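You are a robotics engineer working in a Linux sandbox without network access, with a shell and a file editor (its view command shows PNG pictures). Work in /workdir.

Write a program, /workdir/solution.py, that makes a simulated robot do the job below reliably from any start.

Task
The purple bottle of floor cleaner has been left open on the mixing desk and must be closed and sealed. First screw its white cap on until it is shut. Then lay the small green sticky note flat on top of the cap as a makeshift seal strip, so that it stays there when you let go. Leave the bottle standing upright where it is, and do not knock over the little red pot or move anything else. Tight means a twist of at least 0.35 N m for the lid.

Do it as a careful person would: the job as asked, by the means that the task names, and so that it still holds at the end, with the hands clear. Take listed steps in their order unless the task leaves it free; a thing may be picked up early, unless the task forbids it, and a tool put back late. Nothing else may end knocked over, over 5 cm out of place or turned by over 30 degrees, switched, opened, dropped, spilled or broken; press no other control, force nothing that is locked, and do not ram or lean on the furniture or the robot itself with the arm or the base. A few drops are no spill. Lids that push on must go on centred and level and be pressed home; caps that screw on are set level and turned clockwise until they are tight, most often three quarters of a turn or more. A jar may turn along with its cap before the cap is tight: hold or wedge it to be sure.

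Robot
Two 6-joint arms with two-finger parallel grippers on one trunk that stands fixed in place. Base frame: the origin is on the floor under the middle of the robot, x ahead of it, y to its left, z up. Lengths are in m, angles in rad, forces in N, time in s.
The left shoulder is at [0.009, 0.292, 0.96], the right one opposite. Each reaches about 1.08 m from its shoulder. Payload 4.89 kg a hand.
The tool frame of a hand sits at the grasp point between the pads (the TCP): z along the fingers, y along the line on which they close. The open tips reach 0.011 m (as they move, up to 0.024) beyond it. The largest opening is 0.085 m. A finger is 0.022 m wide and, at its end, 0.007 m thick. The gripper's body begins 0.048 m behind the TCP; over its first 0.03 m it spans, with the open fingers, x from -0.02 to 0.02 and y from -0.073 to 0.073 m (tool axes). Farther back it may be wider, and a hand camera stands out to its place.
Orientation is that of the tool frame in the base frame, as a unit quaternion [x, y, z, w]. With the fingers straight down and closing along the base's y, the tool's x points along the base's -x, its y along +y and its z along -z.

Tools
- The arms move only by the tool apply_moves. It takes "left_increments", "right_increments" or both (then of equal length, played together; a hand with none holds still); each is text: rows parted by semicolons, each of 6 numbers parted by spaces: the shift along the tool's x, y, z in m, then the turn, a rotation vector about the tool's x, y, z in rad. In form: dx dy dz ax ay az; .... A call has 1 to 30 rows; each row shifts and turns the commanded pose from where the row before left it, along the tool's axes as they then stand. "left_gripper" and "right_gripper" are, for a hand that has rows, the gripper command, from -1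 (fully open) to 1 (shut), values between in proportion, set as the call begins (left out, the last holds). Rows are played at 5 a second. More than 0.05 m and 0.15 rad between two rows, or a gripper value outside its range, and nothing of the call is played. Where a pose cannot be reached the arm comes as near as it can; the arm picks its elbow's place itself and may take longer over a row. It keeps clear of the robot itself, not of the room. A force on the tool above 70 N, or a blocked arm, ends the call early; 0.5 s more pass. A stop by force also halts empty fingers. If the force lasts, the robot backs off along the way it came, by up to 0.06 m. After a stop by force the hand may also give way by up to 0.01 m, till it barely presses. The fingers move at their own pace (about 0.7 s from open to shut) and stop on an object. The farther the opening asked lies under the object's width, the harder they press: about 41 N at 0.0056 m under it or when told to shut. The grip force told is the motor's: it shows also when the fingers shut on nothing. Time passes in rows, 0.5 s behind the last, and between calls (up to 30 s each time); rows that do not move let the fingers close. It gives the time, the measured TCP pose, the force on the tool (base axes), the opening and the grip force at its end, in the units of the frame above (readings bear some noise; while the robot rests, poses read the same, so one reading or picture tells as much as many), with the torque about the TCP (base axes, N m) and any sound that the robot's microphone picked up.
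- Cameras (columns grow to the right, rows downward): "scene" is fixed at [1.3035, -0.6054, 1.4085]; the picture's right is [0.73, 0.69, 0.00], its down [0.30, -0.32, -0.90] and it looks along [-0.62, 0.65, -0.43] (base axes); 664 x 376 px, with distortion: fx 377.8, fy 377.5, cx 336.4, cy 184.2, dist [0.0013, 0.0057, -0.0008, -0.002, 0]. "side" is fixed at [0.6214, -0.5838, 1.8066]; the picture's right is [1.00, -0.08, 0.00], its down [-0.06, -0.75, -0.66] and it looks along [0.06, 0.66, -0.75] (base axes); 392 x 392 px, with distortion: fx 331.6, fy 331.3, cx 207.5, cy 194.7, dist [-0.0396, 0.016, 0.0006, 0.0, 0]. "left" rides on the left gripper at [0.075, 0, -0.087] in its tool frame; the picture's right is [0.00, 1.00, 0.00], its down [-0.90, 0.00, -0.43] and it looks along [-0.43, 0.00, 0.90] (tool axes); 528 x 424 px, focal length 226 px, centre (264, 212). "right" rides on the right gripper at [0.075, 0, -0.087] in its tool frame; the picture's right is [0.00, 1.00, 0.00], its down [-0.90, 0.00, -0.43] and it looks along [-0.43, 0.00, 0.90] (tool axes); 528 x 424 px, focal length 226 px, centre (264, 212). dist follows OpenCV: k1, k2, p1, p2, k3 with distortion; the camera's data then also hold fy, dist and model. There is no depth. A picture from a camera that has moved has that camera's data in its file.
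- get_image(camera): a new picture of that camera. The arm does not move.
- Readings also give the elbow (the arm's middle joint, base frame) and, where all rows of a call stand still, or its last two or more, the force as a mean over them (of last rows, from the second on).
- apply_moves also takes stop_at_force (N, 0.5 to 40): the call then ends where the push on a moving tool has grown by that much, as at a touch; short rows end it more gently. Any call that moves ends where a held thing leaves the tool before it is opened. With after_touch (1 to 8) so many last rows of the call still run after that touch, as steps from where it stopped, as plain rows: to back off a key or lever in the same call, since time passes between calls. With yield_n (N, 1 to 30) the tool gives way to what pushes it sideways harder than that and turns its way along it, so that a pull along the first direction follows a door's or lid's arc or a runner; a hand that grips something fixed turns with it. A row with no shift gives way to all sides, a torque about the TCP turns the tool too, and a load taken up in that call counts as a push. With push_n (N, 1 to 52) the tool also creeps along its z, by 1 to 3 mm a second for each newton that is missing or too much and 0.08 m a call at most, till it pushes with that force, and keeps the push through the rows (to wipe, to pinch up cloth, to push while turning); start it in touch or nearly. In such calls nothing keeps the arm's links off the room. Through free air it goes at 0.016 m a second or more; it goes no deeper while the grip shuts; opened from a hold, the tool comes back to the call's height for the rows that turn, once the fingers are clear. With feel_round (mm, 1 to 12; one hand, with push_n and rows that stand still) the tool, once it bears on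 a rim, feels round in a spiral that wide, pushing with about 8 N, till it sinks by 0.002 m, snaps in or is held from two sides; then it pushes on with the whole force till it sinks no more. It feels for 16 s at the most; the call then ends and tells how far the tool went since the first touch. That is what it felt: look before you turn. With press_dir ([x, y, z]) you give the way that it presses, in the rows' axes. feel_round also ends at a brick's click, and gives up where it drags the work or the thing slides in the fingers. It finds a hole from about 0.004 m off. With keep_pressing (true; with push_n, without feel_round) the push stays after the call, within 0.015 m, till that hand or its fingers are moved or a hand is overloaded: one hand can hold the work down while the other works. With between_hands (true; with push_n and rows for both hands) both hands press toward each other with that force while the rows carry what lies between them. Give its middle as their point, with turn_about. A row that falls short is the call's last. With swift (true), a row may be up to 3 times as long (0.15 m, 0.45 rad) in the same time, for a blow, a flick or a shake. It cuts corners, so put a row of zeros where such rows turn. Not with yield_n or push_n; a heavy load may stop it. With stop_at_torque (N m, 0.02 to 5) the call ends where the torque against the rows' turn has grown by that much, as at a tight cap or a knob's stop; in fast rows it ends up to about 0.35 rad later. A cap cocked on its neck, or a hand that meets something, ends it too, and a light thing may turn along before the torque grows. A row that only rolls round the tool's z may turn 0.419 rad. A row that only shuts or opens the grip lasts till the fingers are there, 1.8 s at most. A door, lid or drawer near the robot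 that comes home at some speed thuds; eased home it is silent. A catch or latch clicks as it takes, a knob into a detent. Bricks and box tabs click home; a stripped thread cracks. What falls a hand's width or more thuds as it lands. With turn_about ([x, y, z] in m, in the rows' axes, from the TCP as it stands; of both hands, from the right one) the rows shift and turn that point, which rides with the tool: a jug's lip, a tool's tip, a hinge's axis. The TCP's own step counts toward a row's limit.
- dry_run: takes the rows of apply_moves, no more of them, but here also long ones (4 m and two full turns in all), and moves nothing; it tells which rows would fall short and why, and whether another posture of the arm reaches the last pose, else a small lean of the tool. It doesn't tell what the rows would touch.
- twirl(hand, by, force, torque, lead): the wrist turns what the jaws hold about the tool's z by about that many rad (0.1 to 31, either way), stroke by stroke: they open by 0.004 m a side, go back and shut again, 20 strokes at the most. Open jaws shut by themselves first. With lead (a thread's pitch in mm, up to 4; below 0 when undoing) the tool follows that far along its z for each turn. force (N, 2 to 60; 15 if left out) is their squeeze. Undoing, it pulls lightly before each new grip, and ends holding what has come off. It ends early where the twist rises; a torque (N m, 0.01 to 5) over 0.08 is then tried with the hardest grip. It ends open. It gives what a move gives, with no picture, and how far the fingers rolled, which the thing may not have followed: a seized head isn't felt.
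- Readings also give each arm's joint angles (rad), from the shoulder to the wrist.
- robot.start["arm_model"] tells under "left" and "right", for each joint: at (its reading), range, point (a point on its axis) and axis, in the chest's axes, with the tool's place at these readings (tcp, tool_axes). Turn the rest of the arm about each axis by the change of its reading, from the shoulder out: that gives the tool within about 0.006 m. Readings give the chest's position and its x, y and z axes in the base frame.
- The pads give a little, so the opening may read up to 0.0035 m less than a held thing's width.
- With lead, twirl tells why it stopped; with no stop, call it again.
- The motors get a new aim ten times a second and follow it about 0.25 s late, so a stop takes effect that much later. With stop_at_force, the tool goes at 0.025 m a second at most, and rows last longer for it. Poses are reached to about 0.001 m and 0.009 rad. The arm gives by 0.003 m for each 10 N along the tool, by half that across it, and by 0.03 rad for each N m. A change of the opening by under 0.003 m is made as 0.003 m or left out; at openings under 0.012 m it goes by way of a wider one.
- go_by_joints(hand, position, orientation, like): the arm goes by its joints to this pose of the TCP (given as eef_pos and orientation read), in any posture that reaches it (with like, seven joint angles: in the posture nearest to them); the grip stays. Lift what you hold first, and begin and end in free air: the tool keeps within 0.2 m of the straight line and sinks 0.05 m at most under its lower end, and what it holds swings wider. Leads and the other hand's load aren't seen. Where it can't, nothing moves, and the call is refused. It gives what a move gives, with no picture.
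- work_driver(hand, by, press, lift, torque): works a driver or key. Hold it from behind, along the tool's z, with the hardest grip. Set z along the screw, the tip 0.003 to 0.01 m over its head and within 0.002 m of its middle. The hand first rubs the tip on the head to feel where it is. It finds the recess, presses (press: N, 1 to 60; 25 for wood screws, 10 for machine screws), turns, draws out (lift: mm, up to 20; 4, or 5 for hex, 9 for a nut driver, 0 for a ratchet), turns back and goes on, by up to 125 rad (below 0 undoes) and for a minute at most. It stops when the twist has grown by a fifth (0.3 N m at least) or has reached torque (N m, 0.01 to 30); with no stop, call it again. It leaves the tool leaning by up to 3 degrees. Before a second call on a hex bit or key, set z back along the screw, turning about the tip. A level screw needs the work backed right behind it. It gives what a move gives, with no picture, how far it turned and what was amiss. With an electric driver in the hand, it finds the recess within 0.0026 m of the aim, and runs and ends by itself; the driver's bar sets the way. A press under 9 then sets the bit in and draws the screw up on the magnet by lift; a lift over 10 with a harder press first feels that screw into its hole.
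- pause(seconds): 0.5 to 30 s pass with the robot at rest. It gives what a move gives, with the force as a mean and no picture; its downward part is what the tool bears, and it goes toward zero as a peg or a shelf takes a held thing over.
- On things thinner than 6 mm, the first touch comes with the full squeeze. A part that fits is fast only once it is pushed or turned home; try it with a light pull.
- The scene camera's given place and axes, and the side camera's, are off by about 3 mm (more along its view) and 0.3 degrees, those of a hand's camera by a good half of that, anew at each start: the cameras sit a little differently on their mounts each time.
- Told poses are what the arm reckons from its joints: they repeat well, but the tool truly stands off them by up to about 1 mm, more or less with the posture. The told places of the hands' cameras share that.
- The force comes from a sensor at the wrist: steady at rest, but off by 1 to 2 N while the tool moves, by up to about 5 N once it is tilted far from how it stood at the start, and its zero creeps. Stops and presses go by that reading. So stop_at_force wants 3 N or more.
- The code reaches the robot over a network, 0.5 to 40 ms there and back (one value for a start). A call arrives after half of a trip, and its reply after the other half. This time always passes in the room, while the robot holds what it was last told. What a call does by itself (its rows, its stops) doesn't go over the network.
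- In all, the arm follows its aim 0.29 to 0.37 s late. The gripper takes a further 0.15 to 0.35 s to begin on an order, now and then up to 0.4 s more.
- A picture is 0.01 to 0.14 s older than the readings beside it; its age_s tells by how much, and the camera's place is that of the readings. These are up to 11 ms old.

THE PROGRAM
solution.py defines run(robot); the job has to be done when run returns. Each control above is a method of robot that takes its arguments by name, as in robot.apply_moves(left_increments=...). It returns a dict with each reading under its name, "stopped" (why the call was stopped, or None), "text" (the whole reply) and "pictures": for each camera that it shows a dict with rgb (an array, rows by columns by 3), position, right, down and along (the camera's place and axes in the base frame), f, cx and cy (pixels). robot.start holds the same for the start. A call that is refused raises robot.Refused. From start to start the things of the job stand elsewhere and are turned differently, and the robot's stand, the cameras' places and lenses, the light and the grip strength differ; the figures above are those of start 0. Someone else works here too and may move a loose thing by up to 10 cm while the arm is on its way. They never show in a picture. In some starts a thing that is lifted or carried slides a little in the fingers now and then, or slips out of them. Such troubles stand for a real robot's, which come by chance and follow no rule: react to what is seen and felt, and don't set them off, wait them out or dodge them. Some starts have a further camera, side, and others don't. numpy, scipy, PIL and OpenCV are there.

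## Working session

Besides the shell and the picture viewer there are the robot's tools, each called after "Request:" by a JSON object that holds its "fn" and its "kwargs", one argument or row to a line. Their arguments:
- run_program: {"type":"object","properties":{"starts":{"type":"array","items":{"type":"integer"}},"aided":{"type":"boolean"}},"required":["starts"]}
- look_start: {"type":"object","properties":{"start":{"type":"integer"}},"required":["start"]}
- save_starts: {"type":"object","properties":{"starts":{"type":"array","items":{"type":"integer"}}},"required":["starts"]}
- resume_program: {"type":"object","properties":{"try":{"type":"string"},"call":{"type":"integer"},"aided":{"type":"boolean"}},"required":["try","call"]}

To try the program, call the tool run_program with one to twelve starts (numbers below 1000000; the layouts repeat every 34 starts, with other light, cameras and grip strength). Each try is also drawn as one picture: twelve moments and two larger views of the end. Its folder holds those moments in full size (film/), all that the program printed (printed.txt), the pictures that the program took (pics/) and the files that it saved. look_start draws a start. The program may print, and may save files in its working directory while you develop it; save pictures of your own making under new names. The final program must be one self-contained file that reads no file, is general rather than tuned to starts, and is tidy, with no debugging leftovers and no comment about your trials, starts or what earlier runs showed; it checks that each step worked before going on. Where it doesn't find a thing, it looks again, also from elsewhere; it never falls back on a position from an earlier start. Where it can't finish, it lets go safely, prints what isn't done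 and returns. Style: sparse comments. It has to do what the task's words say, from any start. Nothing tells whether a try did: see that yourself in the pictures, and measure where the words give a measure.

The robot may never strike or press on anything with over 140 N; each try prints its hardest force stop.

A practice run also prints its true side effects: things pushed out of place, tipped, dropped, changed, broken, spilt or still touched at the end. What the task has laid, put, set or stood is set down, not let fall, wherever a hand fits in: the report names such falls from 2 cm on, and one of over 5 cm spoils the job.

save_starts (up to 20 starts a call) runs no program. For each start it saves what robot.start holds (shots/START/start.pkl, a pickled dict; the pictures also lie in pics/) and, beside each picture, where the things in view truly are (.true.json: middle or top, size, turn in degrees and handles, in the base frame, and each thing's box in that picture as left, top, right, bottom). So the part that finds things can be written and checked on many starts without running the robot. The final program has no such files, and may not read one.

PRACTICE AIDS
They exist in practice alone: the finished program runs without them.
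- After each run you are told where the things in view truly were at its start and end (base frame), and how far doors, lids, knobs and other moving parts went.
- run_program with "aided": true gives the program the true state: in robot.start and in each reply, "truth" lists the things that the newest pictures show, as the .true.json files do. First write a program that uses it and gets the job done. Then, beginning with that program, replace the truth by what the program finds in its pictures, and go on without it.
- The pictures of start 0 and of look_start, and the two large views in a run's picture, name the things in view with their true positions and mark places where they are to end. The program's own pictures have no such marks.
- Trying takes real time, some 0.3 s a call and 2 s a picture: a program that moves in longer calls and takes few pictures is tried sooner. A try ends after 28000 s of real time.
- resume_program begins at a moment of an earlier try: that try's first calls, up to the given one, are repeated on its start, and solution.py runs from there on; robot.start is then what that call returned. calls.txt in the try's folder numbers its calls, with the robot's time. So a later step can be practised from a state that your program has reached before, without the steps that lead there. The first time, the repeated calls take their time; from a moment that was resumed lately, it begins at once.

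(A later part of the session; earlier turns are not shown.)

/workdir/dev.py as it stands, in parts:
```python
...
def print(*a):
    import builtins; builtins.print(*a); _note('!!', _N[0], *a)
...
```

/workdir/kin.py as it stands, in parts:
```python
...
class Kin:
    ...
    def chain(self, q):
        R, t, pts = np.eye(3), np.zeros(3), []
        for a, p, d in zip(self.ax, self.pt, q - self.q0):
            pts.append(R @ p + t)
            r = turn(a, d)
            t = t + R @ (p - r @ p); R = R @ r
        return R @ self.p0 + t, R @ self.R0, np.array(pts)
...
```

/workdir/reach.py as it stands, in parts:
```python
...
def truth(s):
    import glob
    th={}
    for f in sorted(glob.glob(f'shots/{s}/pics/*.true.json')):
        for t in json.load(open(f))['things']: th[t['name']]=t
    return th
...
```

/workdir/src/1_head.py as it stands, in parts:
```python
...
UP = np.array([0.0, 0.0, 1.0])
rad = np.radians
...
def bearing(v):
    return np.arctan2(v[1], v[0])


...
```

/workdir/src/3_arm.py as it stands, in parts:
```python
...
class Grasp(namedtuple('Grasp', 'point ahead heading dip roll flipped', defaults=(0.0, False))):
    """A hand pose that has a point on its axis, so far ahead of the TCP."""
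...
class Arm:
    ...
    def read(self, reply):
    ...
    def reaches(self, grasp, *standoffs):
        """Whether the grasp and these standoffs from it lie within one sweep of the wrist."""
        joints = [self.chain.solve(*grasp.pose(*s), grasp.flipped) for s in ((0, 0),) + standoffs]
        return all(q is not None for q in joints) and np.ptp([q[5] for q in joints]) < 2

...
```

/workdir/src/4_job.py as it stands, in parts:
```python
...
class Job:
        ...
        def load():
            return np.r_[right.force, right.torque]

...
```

```bash
cd /workdir && sed -n 421,900p src/4_job.py
```

```text
        left.line(*pinch.pose(), step=0.005, rest=1, stop_at_force=5, may_stop=True)
        left.jaws(0)
        self.pinch = pinch
        return level(pinch.heading)

    def peel_note(self):
        """The note sticks to the light pot, so the right hand holds the pot down."""
        left, right = self.left, self.right
        left.shift(UP * 0.05 - 0.05 * level(bearing(left.R[:, 2])))
        self.steady = self.close_in(right, [NOTE], self.note, self.plan_steady, (0.1, 0.09), (0.05, 0.01), 0.045, 0.004).grasp
        right.line(*self.steady.pose(), step=0.01, stop_at_force=6)
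        right.jaws(2 * POT_RADIUS - 0.004)
        if abs(right.gap - 2 * POT_RADIUS) > 0.003:
            raise Setback('the right hand missed the pot')
        ahead = self.pinch_note(self.plan_pinch)
        left.shift(UP * 0.02, step=0.004)
        left.shift(UP * 0.02 - 0.02 * ahead, step=0.02)
        right.jaws(0.045)
        self.rise(right, 0.08)

    def flick_note(self):
        """With no room for the right hand, a short tug leaves the pot behind."""
        def plan(pose):
            self.note, heading = pose, self.pinch_heading(pose) + rad(35)
            return Grasp(pose[:3] - 0.0175 * level(heading), FINGERTIP, heading, rad(20), -np.pi / 2, True)

        ahead = self.pinch_note(plan)
        self.left.shift(UP * 0.004 - 0.012 * ahead, step=0.007, rest=2)
        for _ in range(3):
            self.left.shift(UP * 0.008, rest=2)

    def lay_note(self):
        left, right, pinch = self.left, self.right, self.pinch
        overhang = turn(UP, -pinch.heading) @ (self.note[:3] - pinch.point) * [1, 1, 0]
        self.cap = np.r_[self.cap[:2], self.rim[2] + 0.006]
        start = self.turning_range(0.035)[0]

        def plan_pin(pose):
            self.cap = pose[:3]
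            grasps = [Grasp(self.cap + UP * (CAP_HEIGHT / 2 + 0.01) + 0.005 * level(h), FINGERTIP, h, rad(30))
                      for h in start + rad(np.arange(-60, 30, 2))]
            return self.choose(right, grasps, lambda g: -abs(g.heading - self.hold.heading - rad(85)),
                               (-0.005, 0.025), (0.09, 0.03), (0.09, 0.12))

        pin = self.close_in(right, [CAP], self.cap, plan_pin, (0.09, 0.02), (0.045, 0.045), 0.06, 0.003).grasp
        top = self.cap + UP * CAP_HEIGHT / 2
        grasps = [Grasp(top + UP * 0.009 - turn(UP, h) @ overhang, FINGERTIP, h, rad(dip), -np.pi / 2, True)
                  for h in pin.heading - rad(np.arange(70, 100, 2)) for dip in (0, 4, 8, 12)]
        lay = self.choose(left, grasps, lambda g: g.dip - 0.2 * abs(g.heading - pin.heading + rad(85)),
                          (-0.006, 0.02), (0.08, 0.04))
        left.shift(UP * max(top[2] + 0.06 - left.p[2], 0) - 0.03 * level(bearing(left.R[:, 2])))
        left.travel(*lay.pose(0.03, 0.035), True)
        left.line(*lay.pose(0, 0.012), rest=2)
        seen, share = measure([right.look()], NOTE, top + UP * (0.021 - overhang[0] * np.tan(lay.dip)), 0.02, 0.002)
        if share < 0.4:
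            self.pinch, self.misses = None, self.misses + 1
            raise Setback('the note is not in the hand')
        off_centre = np.clip((top - seen[:3]) * [1, 1, 0], -0.008, 0.008)
        left.line(*lay._replace(point=lay.point + off_centre).pose(), step=0.004, stop_at_force=4, may_stop=True)
        self.pin_note(pin._replace(point=pin.point + 0.003 * level(lay.heading)))
        view = right.look_from(*pin.pose(0.04, 0.04), gap=0.06)
        seen, share = measure([view], NOTE, top, 0.03, 0.002)
        if share < 0.4 or np.linalg.norm((seen[:3] - top)[:2]) > 0.015:
            raise Setback('the note is not seen on the cap')
        self.pinch = None
        self.rise(right, 0.05)

    def pin_note(self, pin):
        """The glue clings to the lower finger, so the right fingertip keeps the note down as the left hand leaves."""
        left, right = self.left, self.right
        right.line(*pin.pose(0, 0.02), gap=0, rest=3)
        right.shift(-UP * 0.03, step=0.003, stop_at_force=4, may_stop=True)
        right.press(7, 4, keep_pressing=True)
        left.shift(UP * 0.005, gap=0.012, step=0.002, rest=2)
        left.shift(-0.03 * level(bearing(left.R[:, 2])), step=0.006)
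        self.rise(left, 0.06)
        right.shift(UP * 0.02, step=0.007)

    def leave_note(self):
        self.left.jaws(0 if self.pinch else 0.015)
        self.right.jaws(max(self.right.gap, 0.045))
        for arm in (self.left, self.right):
            self.rise(arm, 0.07 * (arm.p[2] < self.ceiling - 0.03))

    def put_note_back(self):
        left = self.left
        if self.pinch:
            left.travel(*self.pinch.pose(0.03, self.ceiling - self.pinch.point[2]), True)
            left.line(*self.pinch.pose(0, 0.02))
            left.line(*self.pinch.pose(), step=0.004, stop_at_force=4, may_stop=True)
            left.jaws(0.015)
            self.rise(left, 0.05)


def run(robot):
    job = Job(robot)
    try:
        job.run()
    except (Setback, robot.Refused) as trouble:
        job.give_up()
        print(f'Not done: {"; ".join(job.undone)} ({trouble}).')
    else:
        print('The cap is tight and the note lies on it.')
```

```bash
cd /workdir && ls runs | tail -20; for s in 2 15 27; do echo == $s; cat runs/031_start$s/dev.txt | cut -c1-200; done; cat reach.py tplan.py t2.py
```

```text
026_start0
026_start27
026_start4
026_start6
027_start6
028_start6
029_start6
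030_start6
031_start0
031_start1
031_start11
031_start14
031_start15
031_start2
031_start27
031_start3
031_start5
031_start7
031_start8
031_start9
== 2
   0 c6 spot bottle6 [ 5.  1. -7.]
   1 c6 spot note6 [ 6.  1. -2.]
   2 c6 spot cap6 [-0. -0.  1.]
> hold_bottle c6 t7 Lgap 85.1 Rgap 85.1 FL [-0.4 -0.2 -0.5] FR [ 1.8  1.  -0.1]
   3 c10 bottle1 q0.87 err [ 8.9  1.1 -3. ] tilt 0 y40 b40.0
   4 c12 bottle2 q0.77 err [-1.5  1.4  0.5] tilt 0 y40 b40.0
      close 73.0 73.6 0.8 [-0.9 -0.4 -1. ]
      close 69.9 71.0 1.6 [-1.2 -1.3  0.2]
      close 66.8 69.1 17.1 [-1.4 -1.6  1.4]
> put_cap_on c19 t30 Lgap 70.4 Rgap 85.1 FL [ 1.  -0.9  5.6] FR [ 1.4  1.1 -0.2]
   5 c23 bottle1 q0.85 err [ 3.6 -0.4 -0.4] tilt 0 y40 b40.0
   6 c25 bottle2 q0.78 err [ 3.1 -0.4  0.1] tilt 0 y40 b40.0
!! 27 Setback: the right hand cannot reach the neck
> leave_cap c27 t44 Lgap 70.4 Rgap 65.3 FL [ 0.7 -0.6  7.3] FR [ 2.3  1.2 -0.3]
> put_cap_on c29 t47 Lgap 70.4 Rgap 60.5 FL [ 0.2 -0.2  7.4] FR [ 2.4  1.3 -0.6]
!! 29 Setback: the right hand cannot reach the neck
> leave_cap c29 t47 Lgap 70.4 Rgap 60.5 FL [ 0.2 -0.2  7.4] FR [ 2.4  1.3 -0.6]
> put_cap_on c31 t50 Lgap 70.4 Rgap 60.5 FL [1.4 0.  7.8] FR [ 2.7  1.2 -0.3]
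!! 31 Setback: the right hand cannot reach the neck
> leave_cap c31 t50 Lgap 70.4 Rgap 60.5 FL [1.4 0.  7.8] FR [ 2.7  1.2 -0.3]
> put_cap_on c33 t52 Lgap 70.4 Rgap 60.5 FL [ 1.9 -0.5  8. ] FR [ 2.4  1.8 -1. ]
!! 33 Setback: the right hand cannot reach the neck
> leave_cap c33 t52 Lgap 70.4 Rgap 60.5 FL [ 1.9 -0.5  8. ] FR [ 2.4  1.8 -1. ]
> put_cap_on c35 t54 Lgap 70.4 Rgap 60.5 FL [-0.5  0.6  6.5] FR [ 2.8  1.3 -0.7]
!! 35 Setback: the right hand cannot reach the neck
> leave_cap c35 t54 Lgap 70.4 Rgap 60.5 FL [-0.5  0.6  6.5] FR [ 2.8  1.3 -0.7]
> put_cap_on c37 t57 Lgap 70.4 Rgap 60.5 FL [0.3 0.3 6.4] FR [ 2.4  1.6 -0.7]
!! 37 Setback: the right hand cannot reach the neck
> leave_cap c37 t57 Lgap 70.4 Rgap 60.5 FL [0.3 0.3 6.4] FR [ 2.4  1.6 -0.7]
> put_cap_on c39 t59 Lgap 70.4 Rgap 60.5 FL [0.3 0.2 6.2] FR [ 2.9  1.4 -0.6]
!! 39 Setback: the right hand cannot reach the neck
> leave_cap c39 t59 Lgap 70.4 Rgap 60.5 FL [0.3 0.2 6.2] FR [ 2.9  1.4 -0.6]
> put_cap_on c41 t62 Lgap 70.4 Rgap 60.5 FL [-0.2  0.1  7. ] FR [ 2.3  1.7 -0.2]
!! 41 Setback: the right hand cannot reach the neck
> leave_cap c41 t62 Lgap 70.4 Rgap 60.5 FL [-0.2  0.1  7. ] FR [ 2.3  1.7 -0.2]
> put_cap_on c43 t64 Lgap 70.4 Rgap 60.5 FL [0.1 0.6 6.5] FR [ 2.1  1.  -0.3]
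!! 43 Setback: the right hand cannot reach the neck
> leave_cap c43 t64 Lgap 70.4 Rgap 60.5 FL [0.1 0.6 6.5] FR [ 2.1  1.  -0.3]
> put_cap_on c45 t66 Lgap 70.4 Rgap 60.5 FL [-0.2  0.4  6.6] FR [ 2.   1.3 -0.6]
!! 45 Setback: the right hand cannot reach the neck
> leave_cap c45 t66 Lgap 70.4 Rgap 60.5 FL [-0.2  0.4  6.6] FR [ 2.   1.3 -0.6]
> leave_cap c47 t69 Lgap 70.4 Rgap 60.5 FL [0.1 0.7 6.6] FR [ 2.5  1.1 -0.9]
> release_bottle c49 t71 Lgap 70.4 Rgap 60.5 FL [-0.1  0.6  6.8] FR [ 2.6  1.4 -0.7]
!! 53 Not done: the cap is not on the bottle; the cap is not tight; the note is not on the cap (the right hand cannot reach the neck).
== 15
   0 c6 spot bottle6 [-20.  -8. -22.]
   1 c6 spot note6 [ 2.5 -7.3  2.7]
   2 c6 spot cap6 [-6.  -3.   5.7]
> hold_bottle c6 t7 Lgap 85.2 Rgap 85.2 FL [ 0.7 -0.5 -1.5] FR [-2.  -1.8  1. ]
   3 c10 bottle1 q0.89 err [0.2 0.2 1.2] tilt 0 y-142 b-142.0
   4 c12 bottle2 q0.56 err [-0.1  0.4  1.4] tilt 0 y-142 b-142.0
      close 73.0 73.2 0.2 [ 0.9 -0.1 -3.5]
      close 69.9 70.4 0.0 [ 0.8 -0.1 -3.3]
      close 66.8 64.4 24.2 [ 1.1 -0.3 -0.2]
> put_cap_on c19 t28 Lgap 66.4 Rgap 85.2 FL [ 1.7 -0.1  6.3] FR [-2.  -1.8  1.1]
!! 19 Setback: the right hand cannot reach its place
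> leave_cap c19 t28 Lgap 66.4 Rgap 85.2 FL [ 1.7 -0.1  6.3] FR [-2.  -1.8  1.1]
> put_cap_on c21 t31 Lgap 66.4 Rgap 60.4 FL [1.2 0.2 6.3] FR [-1.8 -2.1  1.2]
!! 21 Setback: the right hand cannot reach its place
> leave_cap c21 t31 Lgap 66.4 Rgap 60.4 FL [1.2 0.2 6.3] FR [-1.8 -2.1  1.2]
> put_cap_on c23 t33 Lgap 66.4 Rgap 60.0 FL [ 1.2 -0.1  6.7] FR [-2.  -1.8  1.2]
!! 23 Setback: the right hand cannot reach its place
> leave_cap c23 t33 Lgap 66.4 Rgap 60.0 FL [ 1.2 -0.1  6.7] FR [-2.  -1.8  1.2]
> put_cap_on c25 t35 Lgap 66.4 Rgap 60.4 FL [1.  0.9 5.5] FR [-1.8 -2.1  1.3]
!! 25 Setback: the right hand cannot reach its place
> leave_cap c25 t35 Lgap 66.4 Rgap 60.4 FL [1.  0.9 5.5] FR [-1.8 -2.1  1.3]
> put_cap_on c27 t37 Lgap 66.0 Rgap 60.4 FL [ 1.  -0.7  7.7] FR [-2. -2.  1.]
!! 27 Setback: the right hand cannot reach its place
> leave_cap c27 t37 Lgap 66.0 Rgap 60.4 FL [ 1.  -0.7  7.7] FR [-2. -2.  1.]
> put_cap_on c29 t40 Lgap 66.0 Rgap 60.4 FL [1.6 0.  7.3] FR [-2.2 -1.7  1. ]
!! 29 Setback: the right hand cannot reach its place
> leave_cap c29 t40 Lgap 66.0 Rgap 60.4 FL [1.6 0.  7.3] FR [-2.2 -1.7  1. ]
> put_cap_on c31 t42 Lgap 66.0 Rgap 60.4 FL [2.2 0.5 7.6] FR [-1.9 -1.7  1.4]
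!! 31 Setback: the right hand cannot reach its place
> leave_cap c31 t42 Lgap 66.0 Rgap 60.4 FL [2.2 0.5 7.6] FR [-1.9 -1.7  1.4]
> put_cap_on c33 t44 Lgap 66.0 Rgap 60.4 FL [1.5 0.7 7.3] FR [-2.  -1.3  1.2]
!! 33 Setback: the right hand cannot reach its place
> leave_cap c33 t44 Lgap 66.0 Rgap 60.4 FL [1.5 0.7 7.3] FR [-2.  -1.3  1.2]
> put_cap_on c35 t47 Lgap 66.0 Rgap 60.4 FL [1.7 0.  7.4] FR [-1.9 -2.   1.2]
!! 35 Setback: the right hand cannot reach its place
> leave_cap c35 t47 Lgap 66.0 Rgap 60.4 FL [1.7 0.  7.4] FR [-1.9 -2.   1.2]
> put_cap_on c37 t49 Lgap 66.0 Rgap 60.4 FL [0.6 0.4 7.7] FR [-1.7 -1.9  1.3]
!! 37 Setback: the right hand cannot reach its place
> leave_cap c37 t49 Lgap 66.0 Rgap 60.4 FL [0.6 0.4 7.7] FR [-1.7 -1.9  1.3]
> leave_cap c39 t51 Lgap 66.0 Rgap 60.4 FL [0.8 0.1 7.8] FR [-1.9 -1.6  1. ]
> release_bottle c41 t52 Lgap 66.0 Rgap 60.4 FL [ 1.3 -0.3  7.1] FR [-2.3 -1.7  1.4]
!! 45 Not done: the cap is not on the bottle; the cap is not tight; the note is not on the cap (the right hand cannot reach its place).
== 27
   0 c6 spot bottle6 None
   1 c12 spot bottle8 None
   2 c18 spot bottle10 [-12.   4. -27.]
   3 c18 spot note10 [ 2.  0. -0.]
   4 c18 spot cap10 [-2.  7.  9.]
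> hold_bottle c18 t24 Lgap 85.1 Rgap 85.1 FL [ 1.5 -1.3 -0.3] FR [-1.1  1.3 -1.5]
   5 c22 bottle1 q0.86 err [ 6.6  2.2 -0.8] tilt 0 y-168 b-168.0
   6 c24 bottle2 q0.83 err [2.6 2.3 0.5] tilt 0 y-168 b-168.0
      close 73.0 73.3 0.1 [ 2.8 -1.3  0.3]
      close 69.9 70.9 0.7 [ 1.4 -1.2  0.7]
      close 66.8 68.3 2.6 [ 0.3 -2.   2.5]
      close 63.7 68.0 18.8 [-0.6 -2.5  4.2]
> put_cap_on c32 t49 Lgap 69.6 Rgap 85.1 FL [ 1.2 -3.3  5.9] FR [-0.9  1.3 -1.5]
   7 c36 bottle1 q0.79 err [-0.4 -1.7  0.8] tilt 0 y-167 b-167.0
   8 c38 bottle2 q0.77 err [ 2.  -1.2 -0.9] tilt 0 y-167 b-167.0
> find_cap c40 t63 Lgap 69.3 Rgap 65.3 FL [ 2.  -2.3  7. ] FR [-1.6  1.5 -2.1]
   9 c44 cap1 q0.98 err [-1.2 -1.3  2.6] tilt 0 y-90 b-167.0
      lying q0.71 yaw 31   10 c44 lying1 q0.71 err [-8.8 -0.3  3.1] tilt 0 y-90 b-167.0
   11 c46 cap2 q0.99 err [ 2.5 -1.5 -2.1] tilt 0 y-90 b-167.0
      lying q0.60 yaw 42   12 c46 lying2 q0.60 err [-3.  -1.5 -3.6] tilt 0 y-90 b-167.0
   13 c53 cap1 q0.77 err [ 2.7 -1.9 -2.4] tilt 3 y-88 b-167.0
> seat_cap c53 t85 Lgap 69.3 Rgap 38.9 FL [ 2.5 -1.4  7.3] FR [-1.4  1.1 -2.5]
      stop 55 stopped in row 6 (right hand): the force on the tool changed by as much as was asked; the 
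      stop 56 stopped in row 3 (right hand): it sank and bears again, or is held from two sides; the com
   14 c58 cap1 q0.96 err [ 2.9 -1.7 -1.9] tilt 0 y-89 b-167.0
> screw_cap c58 t94 Lgap 71.9 Rgap 54.8 FL [ 1.  -3.3  7.2] FR [-1.7  1.4 -1.8]
   15 c63 cap1 q0.93 err [ 3.2 -1.6 -1.8] tilt 0 y-89 b-167.0
10:0.06 20:0.01 26:-0.01    16 c73 cap1 q0.94 err [ 2.7 -1.1 -2.1] tilt 0 y-115 b-167.0
36:0.02 46:0.02 52:0.03    17 c83 cap1 q0.94 err [ 2.8 -1.2 -2.4] tilt 0 y-141 b-167.0
62:-0.01 72:0.04 78:0.09    18 c93 cap1 q0.92 err [ 3.2 -1.6 -2.9] tilt 0 y-167 b-167.0
88:0.05 98:0.01 104:0.01    19 c103 cap1 q0.94 err [ 3.  -1.6 -2.1] tilt 0 y167 b-167.0
114:0.03 124:0.09 130:0.04    20 c113 cap1 q0.95 err [ 3.4 -1.7 -2.4] tilt 0 y141 b-167.0
140:0.06 150:0.03 156:0.02    21 c123 cap1 q0.95 err [ 3.6 -1.5 -2.8] tilt 0 y115 b-167.0
166:0.01 176:0.03 182:0.00    22 c133 cap1 q0.92 err [ 3.  -1.5 -1.9] tilt 0 y89 b-167.0
192:0.02 202:0.06 208:0.11    23 c143 cap1 q0.95 err [ 3.1 -1.5 -2.2] tilt 0 y63 b-167.0
218:0.08 > clamp_bottle c146 t217 Lgap 69.3 Rgap 39.3 FL [ 5.6 -3.3  7.5] FR [-5.5  4.3  4.9]
228:0.04 234:0.12    24 c155 cap1 q0.91 err [ 2.7 -2.  -2.4] tilt 0 y37 b-167.0
244:0.07 254:0.36 258:0.34 260:0.42    25 c166 cap1 q0.91 err [ 3.  -1.8 -2.9] tilt 0 y12 b-167.0
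264:0.54 268:0.61 > leave_cap c170 t252 Lgap 68.0 Rgap 39.3 FL [ 9.  -4.8 20.7] FR [-9.   4.5  4.4]
> release_bottle c173 t257 Lgap 68.0 Rgap 60.1 FL [ 5.3 -1.5 20.7] FR [-2.1  1.5 -2.6]
> take_note c177 t262 Lgap 85.1 Rgap 60.1 FL [ 2.9 -1.5 -0.6] FR [-1.5  1.4 -2.2]
   26 c185 note1 q0.44 err [ 2.9  7.7 -1.1] tilt 0 yaw -1
   27 c190 spot note3 [ 2.  0. -0.]
   28 c194 note1 q0.80 err [1.9 1.1 1.4] tilt 0 yaw -0
!! 195 Setback: the left hand cannot reach its place
> take_note c197 t291 Lgap 15.2 Rgap 60.1 FL [ 2.8 -1.   0.1] FR [-0.2 -0.2 -0. ]
!! 198 Setback: the left hand cannot reach its place
> take_note c200 t294 Lgap 15.2 Rgap 60.1 FL [ 2.8 -1.   0. ] FR [-0.2 -0.2  0. ]
!! 201 Setback: the left hand cannot reach its place
> take_note c203 t296 Lgap 15.2 Rgap 60.1 FL [ 2.8 -1.   0. ] FR [ 0.3  0.1 -0. ]
!! 204 Setback: the left hand cannot reach its place
> leave_cap c206 t298 Lgap 15.2 Rgap 60.1 FL [ 2.8 -0.9  0. ] FR [0.1 0.1 0. ]
> release_bottle c208 t301 Lgap 15.2 Rgap 60.1 FL [ 2.9 -0.7  0.5] FR [ 0.  -0.6 -0.1]
!! 208 Not done: the note is not on the cap (the left hand cannot reach its place).
import pickle,json,numpy as np
from kin import *
def truth(s):
    import glob
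    th={}
    for f in sorted(glob.glob(f'shots/{s}/pics/*.true.json')):
        for t in json.load(open(f))['things']: th[t['name']]=t
    return th
if __name__=='__main__':
  d=pickle.load(open('shots/0/start.pkl','rb'))
  for side in ['left','right']:
    K=Kin(d,side); print(K.tool,K.wrist,K.offset,np.linalg.norm(K.upper),np.linalg.norm(K.fore))
    print(K.solve(K.p0,K.R0,False),K.solve(K.p0,K.R0,True),K.q0)
    R=aim(0.3,0.5,1.0);p=np.array([0.8,0.1,1.0])
    for fl in (0,1):
        q=K.solve(p,R,fl); 
        if q is not None: a,b,_=K.chain(q); print(q,a-p,np.abs(b-R).max())
  print(aim(0,0.5))
  for s in range(34):
    d=pickle.load(open(f'shots/{s}/start.pkl','rb'));T=truth(s)
    b=np.array(T['cleaner bottle']['centre']);b[2]=1.09
    c=np.array(T['lid']['centre']);c[2]=0.858
    out=f'{s:2d} '
    for side,tgt in [('right',c),('right',b),('left',b)]:
        K=Kin(d,side); out+='|'
        for dip in [15,25,35,45,60,90]:
            ok=[]
            for h in range(-100,141,4):
                R=aim(np.radians(h),np.radians(dip)); q=K.solve(tgt-0.008*R[:,2],R,False)
                if q is not None and q[2]>0.25: ok.append(h)
            out+= f' {ok[0]:4d},{ok[-1]:3d}' if ok else '     -   '
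    print(out)
import pickle,time
from reach import truth
exec(''.join(open(f'src/{f}').read() for f in ['1_head.py','2_vision.py','3_arm.py','4_job.py']))
np.set_printoptions(precision=0,suppress=True,linewidth=200)
class R: pass
for s in range(34):
    r=R(); r.start=pickle.load(open(f'shots/{s}/start.pkl','rb')); T=truth(s); j=Job(r)
    j.rim=np.array(T['cleaner bottle']['centre'])+UP*.109; cap=np.array(T['lid']['centre']); note=np.r_[T['sticky note']['centre'],rad(T['sticky note']['yaw'])]
    j.hold=Grasp(j.rim-UP*.036,.004,bearing(j.rim-j.left.chain.base)-rad(8),rad(17),np.pi)
    st,en=j.turning_range(); print(np.degrees(j.turning_range(0.035)),end=""); g=j.pot_grasp(note)
    views=[View(p) for k,p in r.start['pictures'].items() if k!='side']
    t0=time.time(); h=search(views,NECK,grid((0.75,0,1.05),(0.5,0.9,0.25),0.01),2)[0]
    print(s,np.degrees([j.hold.heading,en,st,g.heading]),'pot clear %.3f'%g.clearance(j.rim,.05),'hint',h if h is None else (h-j.rim)*1000,'%.1fs'%(time.time()-t0))
import pickle,time
from reach import truth
exec(''.join(open(f'src/{f}').read() for f in ['1_head.py','2_vision.py','3_arm.py','4_job.py']))
np.set_printoptions(precision=0,suppress=True,linewidth=200)
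class R: pass
im=np.full((700,700,3),255,np.uint8)
def P(p): return (int(350-(p[1])*1000),int(700-(p[0]-0.45)*1000))
for s in range(34):
    if s==27: continue
    T=truth(s); b=np.array(T['cleaner bottle']['centre']); n=np.array(T['sticky note']['centre']); c=np.array(T['lid']['centre'])
    print(s,'note-bottle d %.0f brg %.0f yaw %.0f'%(np.linalg.norm((n-b)[:2])*1000,np.degrees(bearing(n-b)),T['sticky note']['yaw']),n[:2]*1000,end=' | ' if s%2==0 else '\n')
    cv2.circle(im,P(b),4,(200,0,150),-1); cv2.circle(im,P(n),4,(0,200,0),-1); cv2.circle(im,P(c),4,(0,0,0),1); cv2.line(im,P(b),P(n),(200,200,200),1); cv2.putText(im,str(s),P(n),0,0.4,(0,0,255),1)
cv2.imwrite('v/s.png',im)
s=6
r=R(); r.start=pickle.load(open(f'shots/{s}/start.pkl','rb')); T=truth(s); j=Job(r)
j.rim=np.array(T['cleaner bottle']['centre'])+UP*.109; note=np.r_[T['sticky note']['centre'],rad(T['sticky note']['yaw'])]
print(); print(T['cleaner bottle'],note*1000)
point = note[:3] - UP * (POT_HEIGHT - 0.0135)
for h in range(-30,140,10):
    g=Grasp(point + 0.006 * level(rad(h)), 0.022, rad(h), rad(24)); print(h,'%.3f'%g.clearance(j.rim,0.05),j.right.reaches(g,(0.1,0.09),(0.1,0.36)),end=' | ')
```

```bash
cd /workdir && cat runs/031_start11/dev.txt | cut -c1-200 | tail -60; cat lv.py rem.py t4.py
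```

```text
      close 73.0 73.2 0.0 [-0.2  0.6 -1. ]
      close 69.9 70.3 0.0 [-0.1  0.7 -1. ]
      close 66.8 67.2 0.1 [-0.2  0.6 -1. ]
      close 63.7 64.3 0.0 [-0.2  0.6 -1. ]
      close 60.6 61.2 0.5 [-0.   1.  -0.8]
      close 57.5 59.5 16.7 [ 0.4  1.1 -0.8]
> put_cap_on c22 t33 Lgap 60.4 Rgap 85.2 FL [2.1 0.6 5.8] FR [-0.4 -0.6 -1. ]
   5 c26 bottle1 q0.80 err [-1.6  1.8 -0.1] tilt 0 y-70 b-70.0
   6 c28 bottle2 q0.74 err [-2.6  1.6  0.7] tilt 0 y-70 b-70.0
> find_cap c30 t45 Lgap 60.7 Rgap 65.3 FL [0.6 0.6 6.6] FR [-1.2 -1.7 -0.7]
   7 c34 cap1 q1.00 err [-5.3  1.4  3.5] tilt 0 y-45 b-70.0
      lying q0.84 yaw 82   8 c34 lying1 q0.84 err [-11.5   1.    2. ] tilt 0 y-45 b-70.0
   9 c36 cap2 q0.98 err [-3.2  1.3  1.3] tilt 0 y-45 b-70.0
      lying q0.60 yaw 84   10 c36 lying2 q0.60 err [-7.9  0.9 -1.2] tilt 0 y-45 b-70.0
   11 c43 cap1 q0.64 err [-2.6  1.8  0.7] tilt 0 y-46 b-70.0
> seat_cap c43 t69 Lgap 60.7 Rgap 39.1 FL [1.1 0.3 7.3] FR [-0.5 -1.4 -0.6]
      stop 45 stopped in row 11 (right hand): the force on the tool changed by as much as was asked; the
   12 c47 cap1 q0.99 err [-2.8  1.   0.6] tilt 0 y-46 b-70.0
> screw_cap c47 t74 Lgap 60.7 Rgap 55.2 FL [0.2 1.8 7.1] FR [-0.7 -1.1 -0.8]
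   13 c52 cap1 q1.00 err [-2.9  0.8  0.6] tilt 0 y-46 b-70.0
10:0.04 20:0.08 30:0.03 40:-0.02 42:-0.07    14 c64 cap1 q0.99 err [-3.1  0.9  0.2] tilt 0 y-88 b-70.0
52:-0.01 62:0.16 > clamp_bottle c68 t106 Lgap 60.4 Rgap 39.1 FL [-0.1 -0.2  6.7] FR [ 0.9 -0.   6.5]
66:0.11 76:0.10 84:0.07    15 c78 cap1 q0.96 err [-2.1  1.1  0.6] tilt 0 y-129 b-69.0
94:0.06 104:0.09 114:0.04 124:0.07 126:0.12    16 c90 cap1 q0.95 err [-2.4  1.3  0.3] tilt 0 y-171 b-69.0
136:0.07 146:0.11 156:0.15 160:0.19 164:0.14 168:0.09    17 c103 cap1 q0.98 err [-3.1  1.5 -0.3] tilt 0 y148 b-69.0
178:0.04 188:0.10 198:0.05 208:0.04 210:0.06    18 c115 cap1 q0.99 err [-3.1  1.3  0.2] tilt 0 y106 b-69.0
220:0.03 230:0.06 240:0.02 250:0.23 252:0.29    19 c127 cap1 q0.95 err [-3.   0.4 -0.2] tilt 0 y65 b-69.0
256:0.24 260:0.34 264:0.49 268:0.54 272:0.62 > leave_cap c134 t207 Lgap 60.0 Rgap 39.6 FL [-0.8  2.1 20.2] FR [ 2.2 -3.5  4.3]
> release_bottle c137 t213 Lgap 60.0 Rgap 60.4 FL [-0.4  0.  20.8] FR [-0.5 -1.  -1.6]
> take_note c141 t218 Lgap 85.2 Rgap 60.4 FL [ 0.6  1.2 -1.8] FR [-0.5 -1.2 -1.1]
   20 c149 note1 q0.47 err [-4.4  6.8 -0.7] tilt 0 yaw 1
   21 c154 spot note3 [-4. -5.  0.]
   22 c158 note1 q0.40 err [31.6  7.7 -0.1] tilt 0 yaw -4
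   23 c163 spot note3 [-4.  1.  0.]
   24 c166 note1 q0.83 err [-3.   0.4  0.8] tilt 0 yaw 0
   25 c168 note2 q0.81 err [-1.9  0.7 -0.5] tilt 0 yaw 0
> peel_note c168 t254 Lgap 19.2 Rgap 60.4 FL [ 0.9  0.6 -1.9] FR [-0.6 -0.3 -0.9]
   26 c174 note1 q1.00 err [-6.   0.4  2.9] tilt 0 yaw 0
   27 c176 note2 q1.00 err [-6.   0.3  2.5] tilt 0 yaw 0
> pinch_note c178 t277 Lgap 19.2 Rgap 28.1 FL [ 0.3  0.6 -1.4] FR [-0.1 -0.4 -0.7]
   28 c182 note2 q0.72 err [-4.1  0.1  0.5] tilt 0 yaw -0
      fixed [ 0.4  0.1 -1.5]
      stop 184 stopped in row 5 (left hand): the force on the tool changed by as much as was asked (hand 
> lay_note c190 t292 Lgap 0.4 Rgap 44.9 FL [ 0.3  0.6 -1.5] FR [-0.2 -0.4 -0.9]
   29 c195 cap1 q0.99 err [-4.3  0.8  2.1] tilt 0 y49 b-68.0
   30 c197 cap2 q0.99 err [-3.8  0.7  2. ] tilt 0 y49 b-68.0
   31 c202 note1 q0.33 err [ 4.  -0.   1.2] tilt 13 yaw -7
!! 202 Setback: the note is not in the hand
> take_note c208 t322 Lgap 14.9 Rgap 60.0 FL [ 0.3  0.3 -1.7] FR [ 0.4 -0.6 -1. ]
   32 c214 note1 q0.00 err [  66.1   32.8 -110.5] tilt 37 yaw 37
   33 c219 spot note3 None
   34 c222 spot note4 [ 158.  -692.  -347.5]
!! 222 Setback: the left hand cannot reach its place
> take_note c224 t343 Lgap 14.9 Rgap 60.0 FL [-0.2  1.  -1. ] FR [-0.6  0.1 -0.5]
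!! 225 Setback: the left hand cannot reach its place
> take_note c227 t346 Lgap 14.9 Rgap 60.0 FL [-0.2  1.  -1. ] FR [-0.4 -0.1 -0.6]
!! 228 Setback: the left hand cannot reach its place
> leave_cap c230 t348 Lgap 14.9 Rgap 60.0 FL [-0.3  1.  -1. ] FR [ 0.2 -0.7 -0.6]
> release_bottle c232 t351 Lgap 14.9 Rgap 60.0 FL [ 0.9  0.9 -1.9] FR [-0.4 -0.7 -0.9]
!! 232 Not done: the note is not on the cap (the left hand cannot reach its place).
from ov import *
TH={'cap':CAP,'lying':LYING_CAP,'bottle':NECK,'note':NOTE}
if __name__=='__main__':
  L=[]
  for a in sys.argv[2:]:
    run,idx=a.split(':'); log=pickle.load(open(f'runs/{run}/log.pkl','rb'))
    for i in idx.split(','):
        whole=i.endswith('w'); e=log[int(i.rstrip('w'))]
        for pic in e[1][-2:]:
            v=View(pic)
            if whole:
                im=v.rgb[...,::-1].astype(np.uint8).copy()
                if e[0]=='measure':
                    for p in v.project(posed(v.outline(TH[e[2]],e[6])[0],e[6])): cv2.circle(im,tuple(int(x) for x in p),0,(0,255,255),-1)
                L.append(cv2.resize(im[:,52:476],(380,380),interpolation=cv2.INTER_AREA))
            else: L.append(overlay(v,TH[e[2]],e[6],380,f'{run} {i}'))
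  save(L,int(sys.argv[1]))
from ov import *
import glob
TH={'cap':CAP,'lying':LYING_CAP,'bottle':NECK,'note':NOTE}
def err(views,pose,t):
    u=level(bearing(views[-1].axes[2])); M=np.array([u,cross(UP,u),UP]); return M@(pose[:3]-t[0])*1000
if __name__=='__main__':
  for a in sys.argv[1:]:
    run,_,idx=a.partition(':'); log=pickle.load(open(f'runs/{run}/log.pkl','rb'))
    for i in (map(int,idx.split(',')) if idx else range(len(log))):
        e=log[i]
        if e[0]!='measure' or not e[5]: continue
        views=[View(p) for p in e[1]]; t0=time.time(); pose,q=measure(views,TH[e[2]],e[3],*e[4])
        print(run,i,e[2],len(views),'old',err(views,e[6],e[5]),'new',err(views,pose,e[5]),'%.2f %.1fs'%(q,time.time()-t0))
from ov import *
TH={'cap':CAP,'lying':LYING_CAP,'bottle':NECK,'note':NOTE}
np.set_printoptions(precision=2)
run,i=sys.argv[1],int(sys.argv[2]); log=pickle.load(open(f'runs/{run}/log.pkl','rb')); e=log[i]; th=TH[e[2]]
views=[View(p) for p in e[1]]; L=[]
for name,p in (('true',e[5][0]),('found',e[6])):
    if p is None: continue
    print(name,p,np.array([v.contrast(th,p[None])[0] for v in views]))
for v in views:
    im=v.rgb[...,::-1].astype(np.uint8).copy()
    for p,c in ((e[5][0],(0,255,255)),(e[6],(0,0,255))):
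        if p is not None: cv2.circle(im,tuple(int(x) for x in v.project(p[None])[0]),18,c,1)
    L.append(cv2.resize(im,(380,300),interpolation=cv2.INTER_AREA))
save(L,4)
```

```bash
cd /workdir && python lv.py 4 031_start11:20,22,24,31 031_start27:26,28,26w,28w && cp v/s.png v/a.png; python t4.py 031_start27 1; python - <<'E'
from reach import truth
for s in (27,2,15,11):
    T=truth(s); print(s,{k:(v['centre'],v['yaw']) for k,v in T.items() if k in('lid','cleaner bottle','sticky note')})
E
```

```text
true [ 0.47 -0.48  1.08] [0.07 0.   0.   0.19 0.43 0.   0.41 0.  ]
27 {'cleaner bottle': ([0.472, -0.484, 0.968], -168.0), 'sticky note': ([0.55, -0.39, 0.894], -90.0), 'lid': ([0.53, -0.73, 0.853], -90.0)}
2 {'cleaner bottle': ([1.015, 0.039, 0.968], 40.0), 'sticky note': ([0.806, 0.113, 0.894], -45.0), 'lid': ([1.032, -0.141, 0.853], -45.0)}
15 {'cleaner bottle': ([0.96, -0.057, 0.968], -142.0), 'sticky note': ([0.806, 0.113, 0.894], -45.0), 'lid': ([1.032, -0.141, 0.853], -45.0)}
11 {'cleaner bottle': ([0.721, 0.015, 0.968], -71.0), 'sticky note': ([0.7, 0.149, 0.894], -45.0), 'lid': ([0.926, -0.106, 0.853], -45.0)}
```

View /workdir/v/a.png

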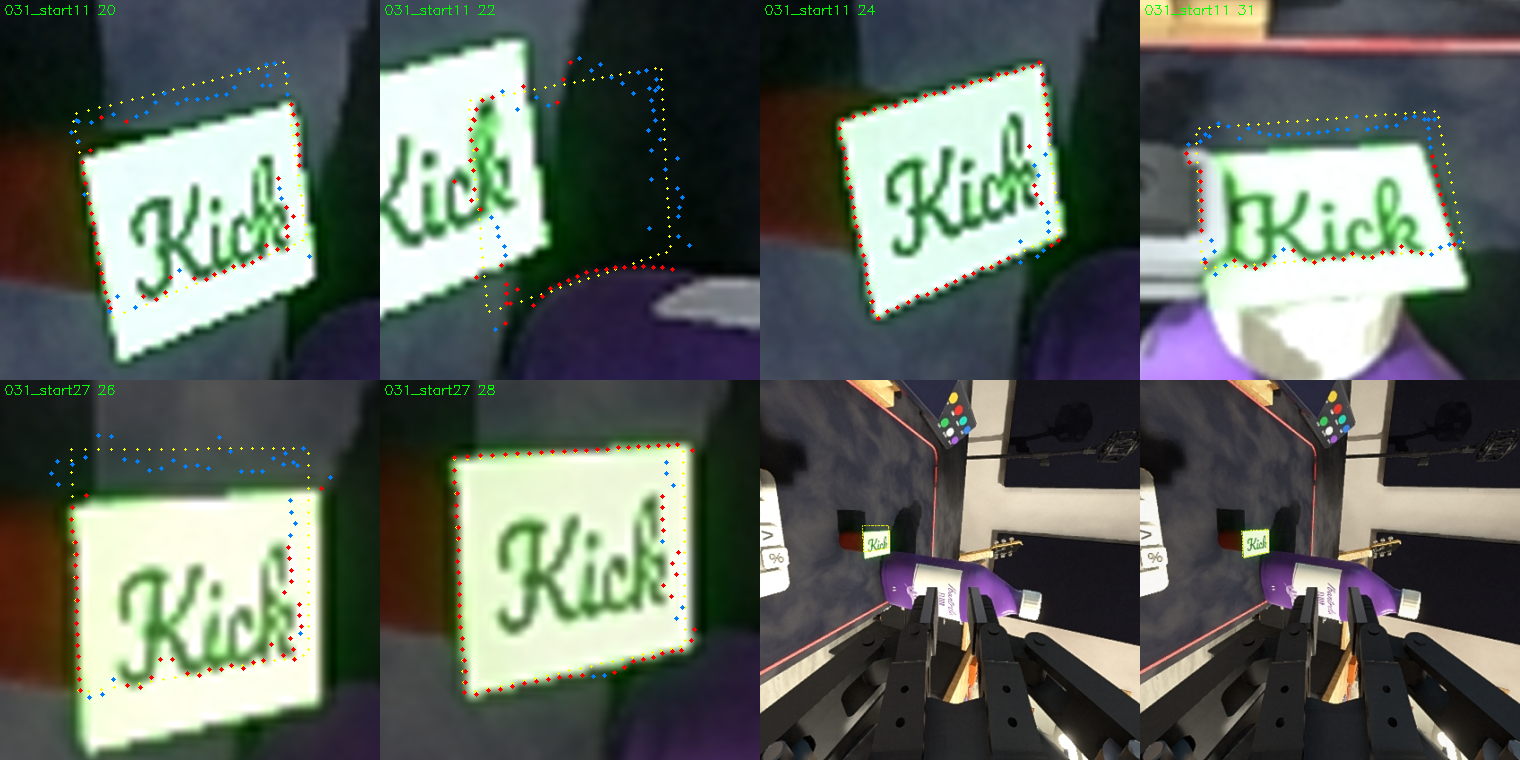

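View /workdir/v/s.png

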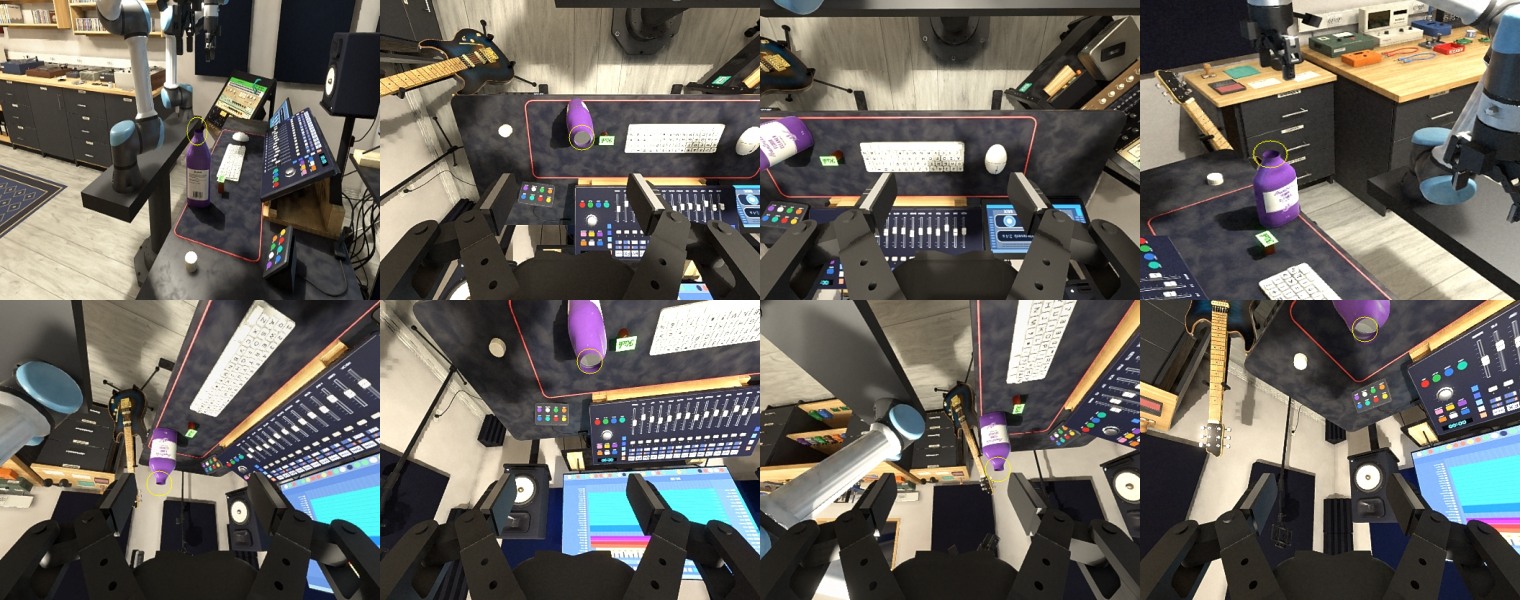

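```bash
cd /workdir && cat > t7.py <<'E'
import pickle,time
from reach import truth
exec(''.join(open(f'src/{f}').read() for f in ['1_head.py','2_vision.py','3_arm.py','4_job.py']))
np.set_printoptions(precision=0,suppress=True,linewidth=200)
class R: pass
for s in range(34):
    r=R(); r.start=pickle.load(open(f'shots/{s}/start.pkl','rb')); T=truth(s); j=Job(r)
    rim=np.array(T['cleaner bottle']['centre'])+UP*.109; cap=np.array(T['lid']['centre']); note=np.r_[T['sticky note']['centre'],rad(T['sticky note']['yaw'])]
    h0=bearing(rim-j.left.chain.base)
    okL=[d for d in range(-60,1,2) if j.left.reaches(Grasp(rim-UP*.036,.004,h0+rad(d),rad(17),np.pi),(0.145,.17),(0.075,.04))]
    out=f'{s:2d} {rim[:2]*1000} note {note[:2]*1000} cap {cap[:2]*1000} L{np.degrees(h0):.0f} {okL[0]}'
    for dip in (28,22):
      for so in (((0,.002),),((0,.04),),((0.11,.14),)):
        ok=[h for h in range(-60,140) if j.right.reaches(Grasp(rim+UP*.0165,.008,rad(h),rad(dip)),*so)]
        out+=f' | {ok[-1]-np.degrees(h0)+8:.0f}'
    print(out)
E
python t7.py; python - <<'E'
import pickle
d=pickle.load(open('/workdir/shots/2/start.pkl','rb')); print([k for k in d]); print(d['arm_model']['right']['range'],d['arm_model']['right']['point'])
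E
```

```text
 0 [987.  63.] note [806. 113.] cap [1032. -141.] L-21 -58 | 89 | 83 | 89 | 91 | 87 | 91
 1 [871.  58.] note [700. 148.] cap [ 926. -106.] L-24 -60 | 130 | 127 | 122 | 131 | 129 | 123
 2 [1015.   39.] note [806. 113.] cap [1032. -141.] L-22 -44 | 79 | 71 | 79 | 82 | 77 | 82
 3 [804.  19.] note [735. 113.] cap [ 962. -141.] L-28 -60 | 147 | 144 | 134 | 147 | 144 | 134
 4 [805.  83.] note [700. 148.] cap [ 926. -106.] L-24 -60 | 141 | 138 | 130 | 141 | 139 | 131
 5 [897. -51.] note [735. 113.] cap [ 962. -141.] L-29 -60 | 133 | 131 | 123 | 134 | 132 | 124
 6 [689.  31.] note [735. 113.] cap [ 962. -141.] L-32 -60 | 172 | 168 | 152 | 170 | 167 | 152
 7 [895. 163.] note [806. 113.] cap [1032. -141.] L-17 -60 | 105 | 101 | 105 | 107 | 104 | 108
 8 [880. -34.] note [735. 113.] cap [ 962. -141.] L-29 -60 | 136 | 133 | 125 | 136 | 134 | 126
 9 [794.  25.] note [735. 113.] cap [ 962. -141.] L-28 -60 | 149 | 146 | 135 | 148 | 146 | 136
10 [847.   3.] note [735. 113.] cap [ 962. -141.] L-28 -60 | 140 | 137 | 129 | 140 | 138 | 129
11 [721.  15.] note [700. 149.] cap [ 926. -106.] L-31 -60 | 165 | 162 | 147 | 164 | 161 | 147
12 [858. -54.] note [735. 113.] cap [ 962. -141.] L-31 -60 | 142 | 139 | 130 | 142 | 139 | 130
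13 [795.  26.] note [735. 113.] cap [ 962. -141.] L-28 -60 | 148 | 146 | 135 | 148 | 146 | 135
14 [810. 151.] note [735. 113.] cap [ 962. -141.] L-20 -60 | 133 | 130 | 124 | 134 | 132 | 126
15 [960. -57.] note [806. 113.] cap [1032. -141.] L-28 -50 | 119 | 116 | 113 | 121 | 119 | 115
16 [946. 102.] note [771. 149.] cap [ 997. -106.] L-20 -60 | 99 | 95 | 100 | 102 | 98 | 102
17 [839. 110.] note [771.  78.] cap [ 997. -176.] L-22 -60 | 132 | 129 | 123 | 133 | 131 | 125
18 [910.  67.] note [806. 113.] cap [1032. -141.] L-23 -60 | 120 | 116 | 115 | 122 | 119 | 117
19 [858. -86.] note [771.  78.] cap [ 997. -176.] L-32 -60 | 143 | 140 | 130 | 143 | 140 | 130
20 [800. 139.] note [700. 148.] cap [ 926. -106.] L-21 -60 | 136 | 134 | 127 | 137 | 135 | 128
21 [892. 128.] note [771. 149.] cap [ 997. -106.] L-19 -60 | 114 | 110 | 112 | 117 | 114 | 115
22 [805. -46.] note [735. 113.] cap [ 962. -141.] L-32 -60 | 152 | 149 | 137 | 151 | 149 | 137
23 [910. -17.] note [735. 113.] cap [ 962. -141.] L-27 -60 | 128 | 125 | 120 | 129 | 127 | 121
24 [898.  75.] note [771.  78.] cap [ 997. -176.] L-22 -60 | 121 | 118 | 116 | 123 | 121 | 118
25 [893.  42.] note [771.  78.] cap [ 997. -177.] L-24 -60 | 126 | 123 | 119 | 128 | 126 | 121
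26 [806. -72.] note [771.  78.] cap [ 997. -176.] L-33 -60 | 153 | 150 | 138 | 152 | 149 | 138
27 [ 472. -484.] note [ 550. -390.] cap [ 530. -730.] L-66 -58 | 213 | 213 | 211 | 213 | 213 | 208
28 [832.  -4.] note [771.  78.] cap [ 997. -177.] L-29 -60 | 144 | 141 | 131 | 144 | 141 | 132
29 [856.   6.] note [771. 149.] cap [ 997. -106.] L-27 -60 | 137 | 135 | 127 | 138 | 136 | 128
30 [ 889. -109.] note [771.  78.] cap [ 997. -176.] L-33 -58 | 139 | 136 | 127 | 139 | 136 | 127
31 [923.  63.] note [700. 148.] cap [ 926. -106.] L-22 -60 | 115 | 112 | 112 | 118 | 115 | 114
32 [807.  -5.] note [735. 113.] cap [ 962. -141.] L-30 -60 | 149 | 146 | 135 | 148 | 146 | 136
33 [918.  75.] note [700. 148.] cap [ 926. -106.] L-22 -60 | 116 | 112 | 113 | 118 | 115 | 115
['stopped', 'text', 'time_s', 'left_eef_pos', 'left_orientation', 'left_ft_force', 'left_ft_torque', 'left_finger_gap', 'left_gripper_force', 'left_joint angles', 'left_elbow', 'right_eef_pos', 'right_orientation', 'right_ft_force', 'right_ft_torque', 'right_finger_gap', 'right_gripper_force', 'right_joint angles', 'right_elbow', 'chest position', 'chest axes', 'pictures', 'arm_model']
[[-2.96706, 2.96706], [-1.65806, 1.95477], [0.0, 0.0], [0.03491, 2.86234], [-1.15192, 4.76475], [-2.96706, 2.96706], [-3.05433, 3.05433]] [[0.06, -0.42, 0.0], [0.0055, -0.2932, 0.0], [0.0055, -0.2932, 0.0], [-0.0033, -0.4396, 0.4199], [0.3182, -0.3014, 0.5965], [0.2681, -0.1847, 0.5965], [0.3601, -0.1452, 0.4966]]
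```

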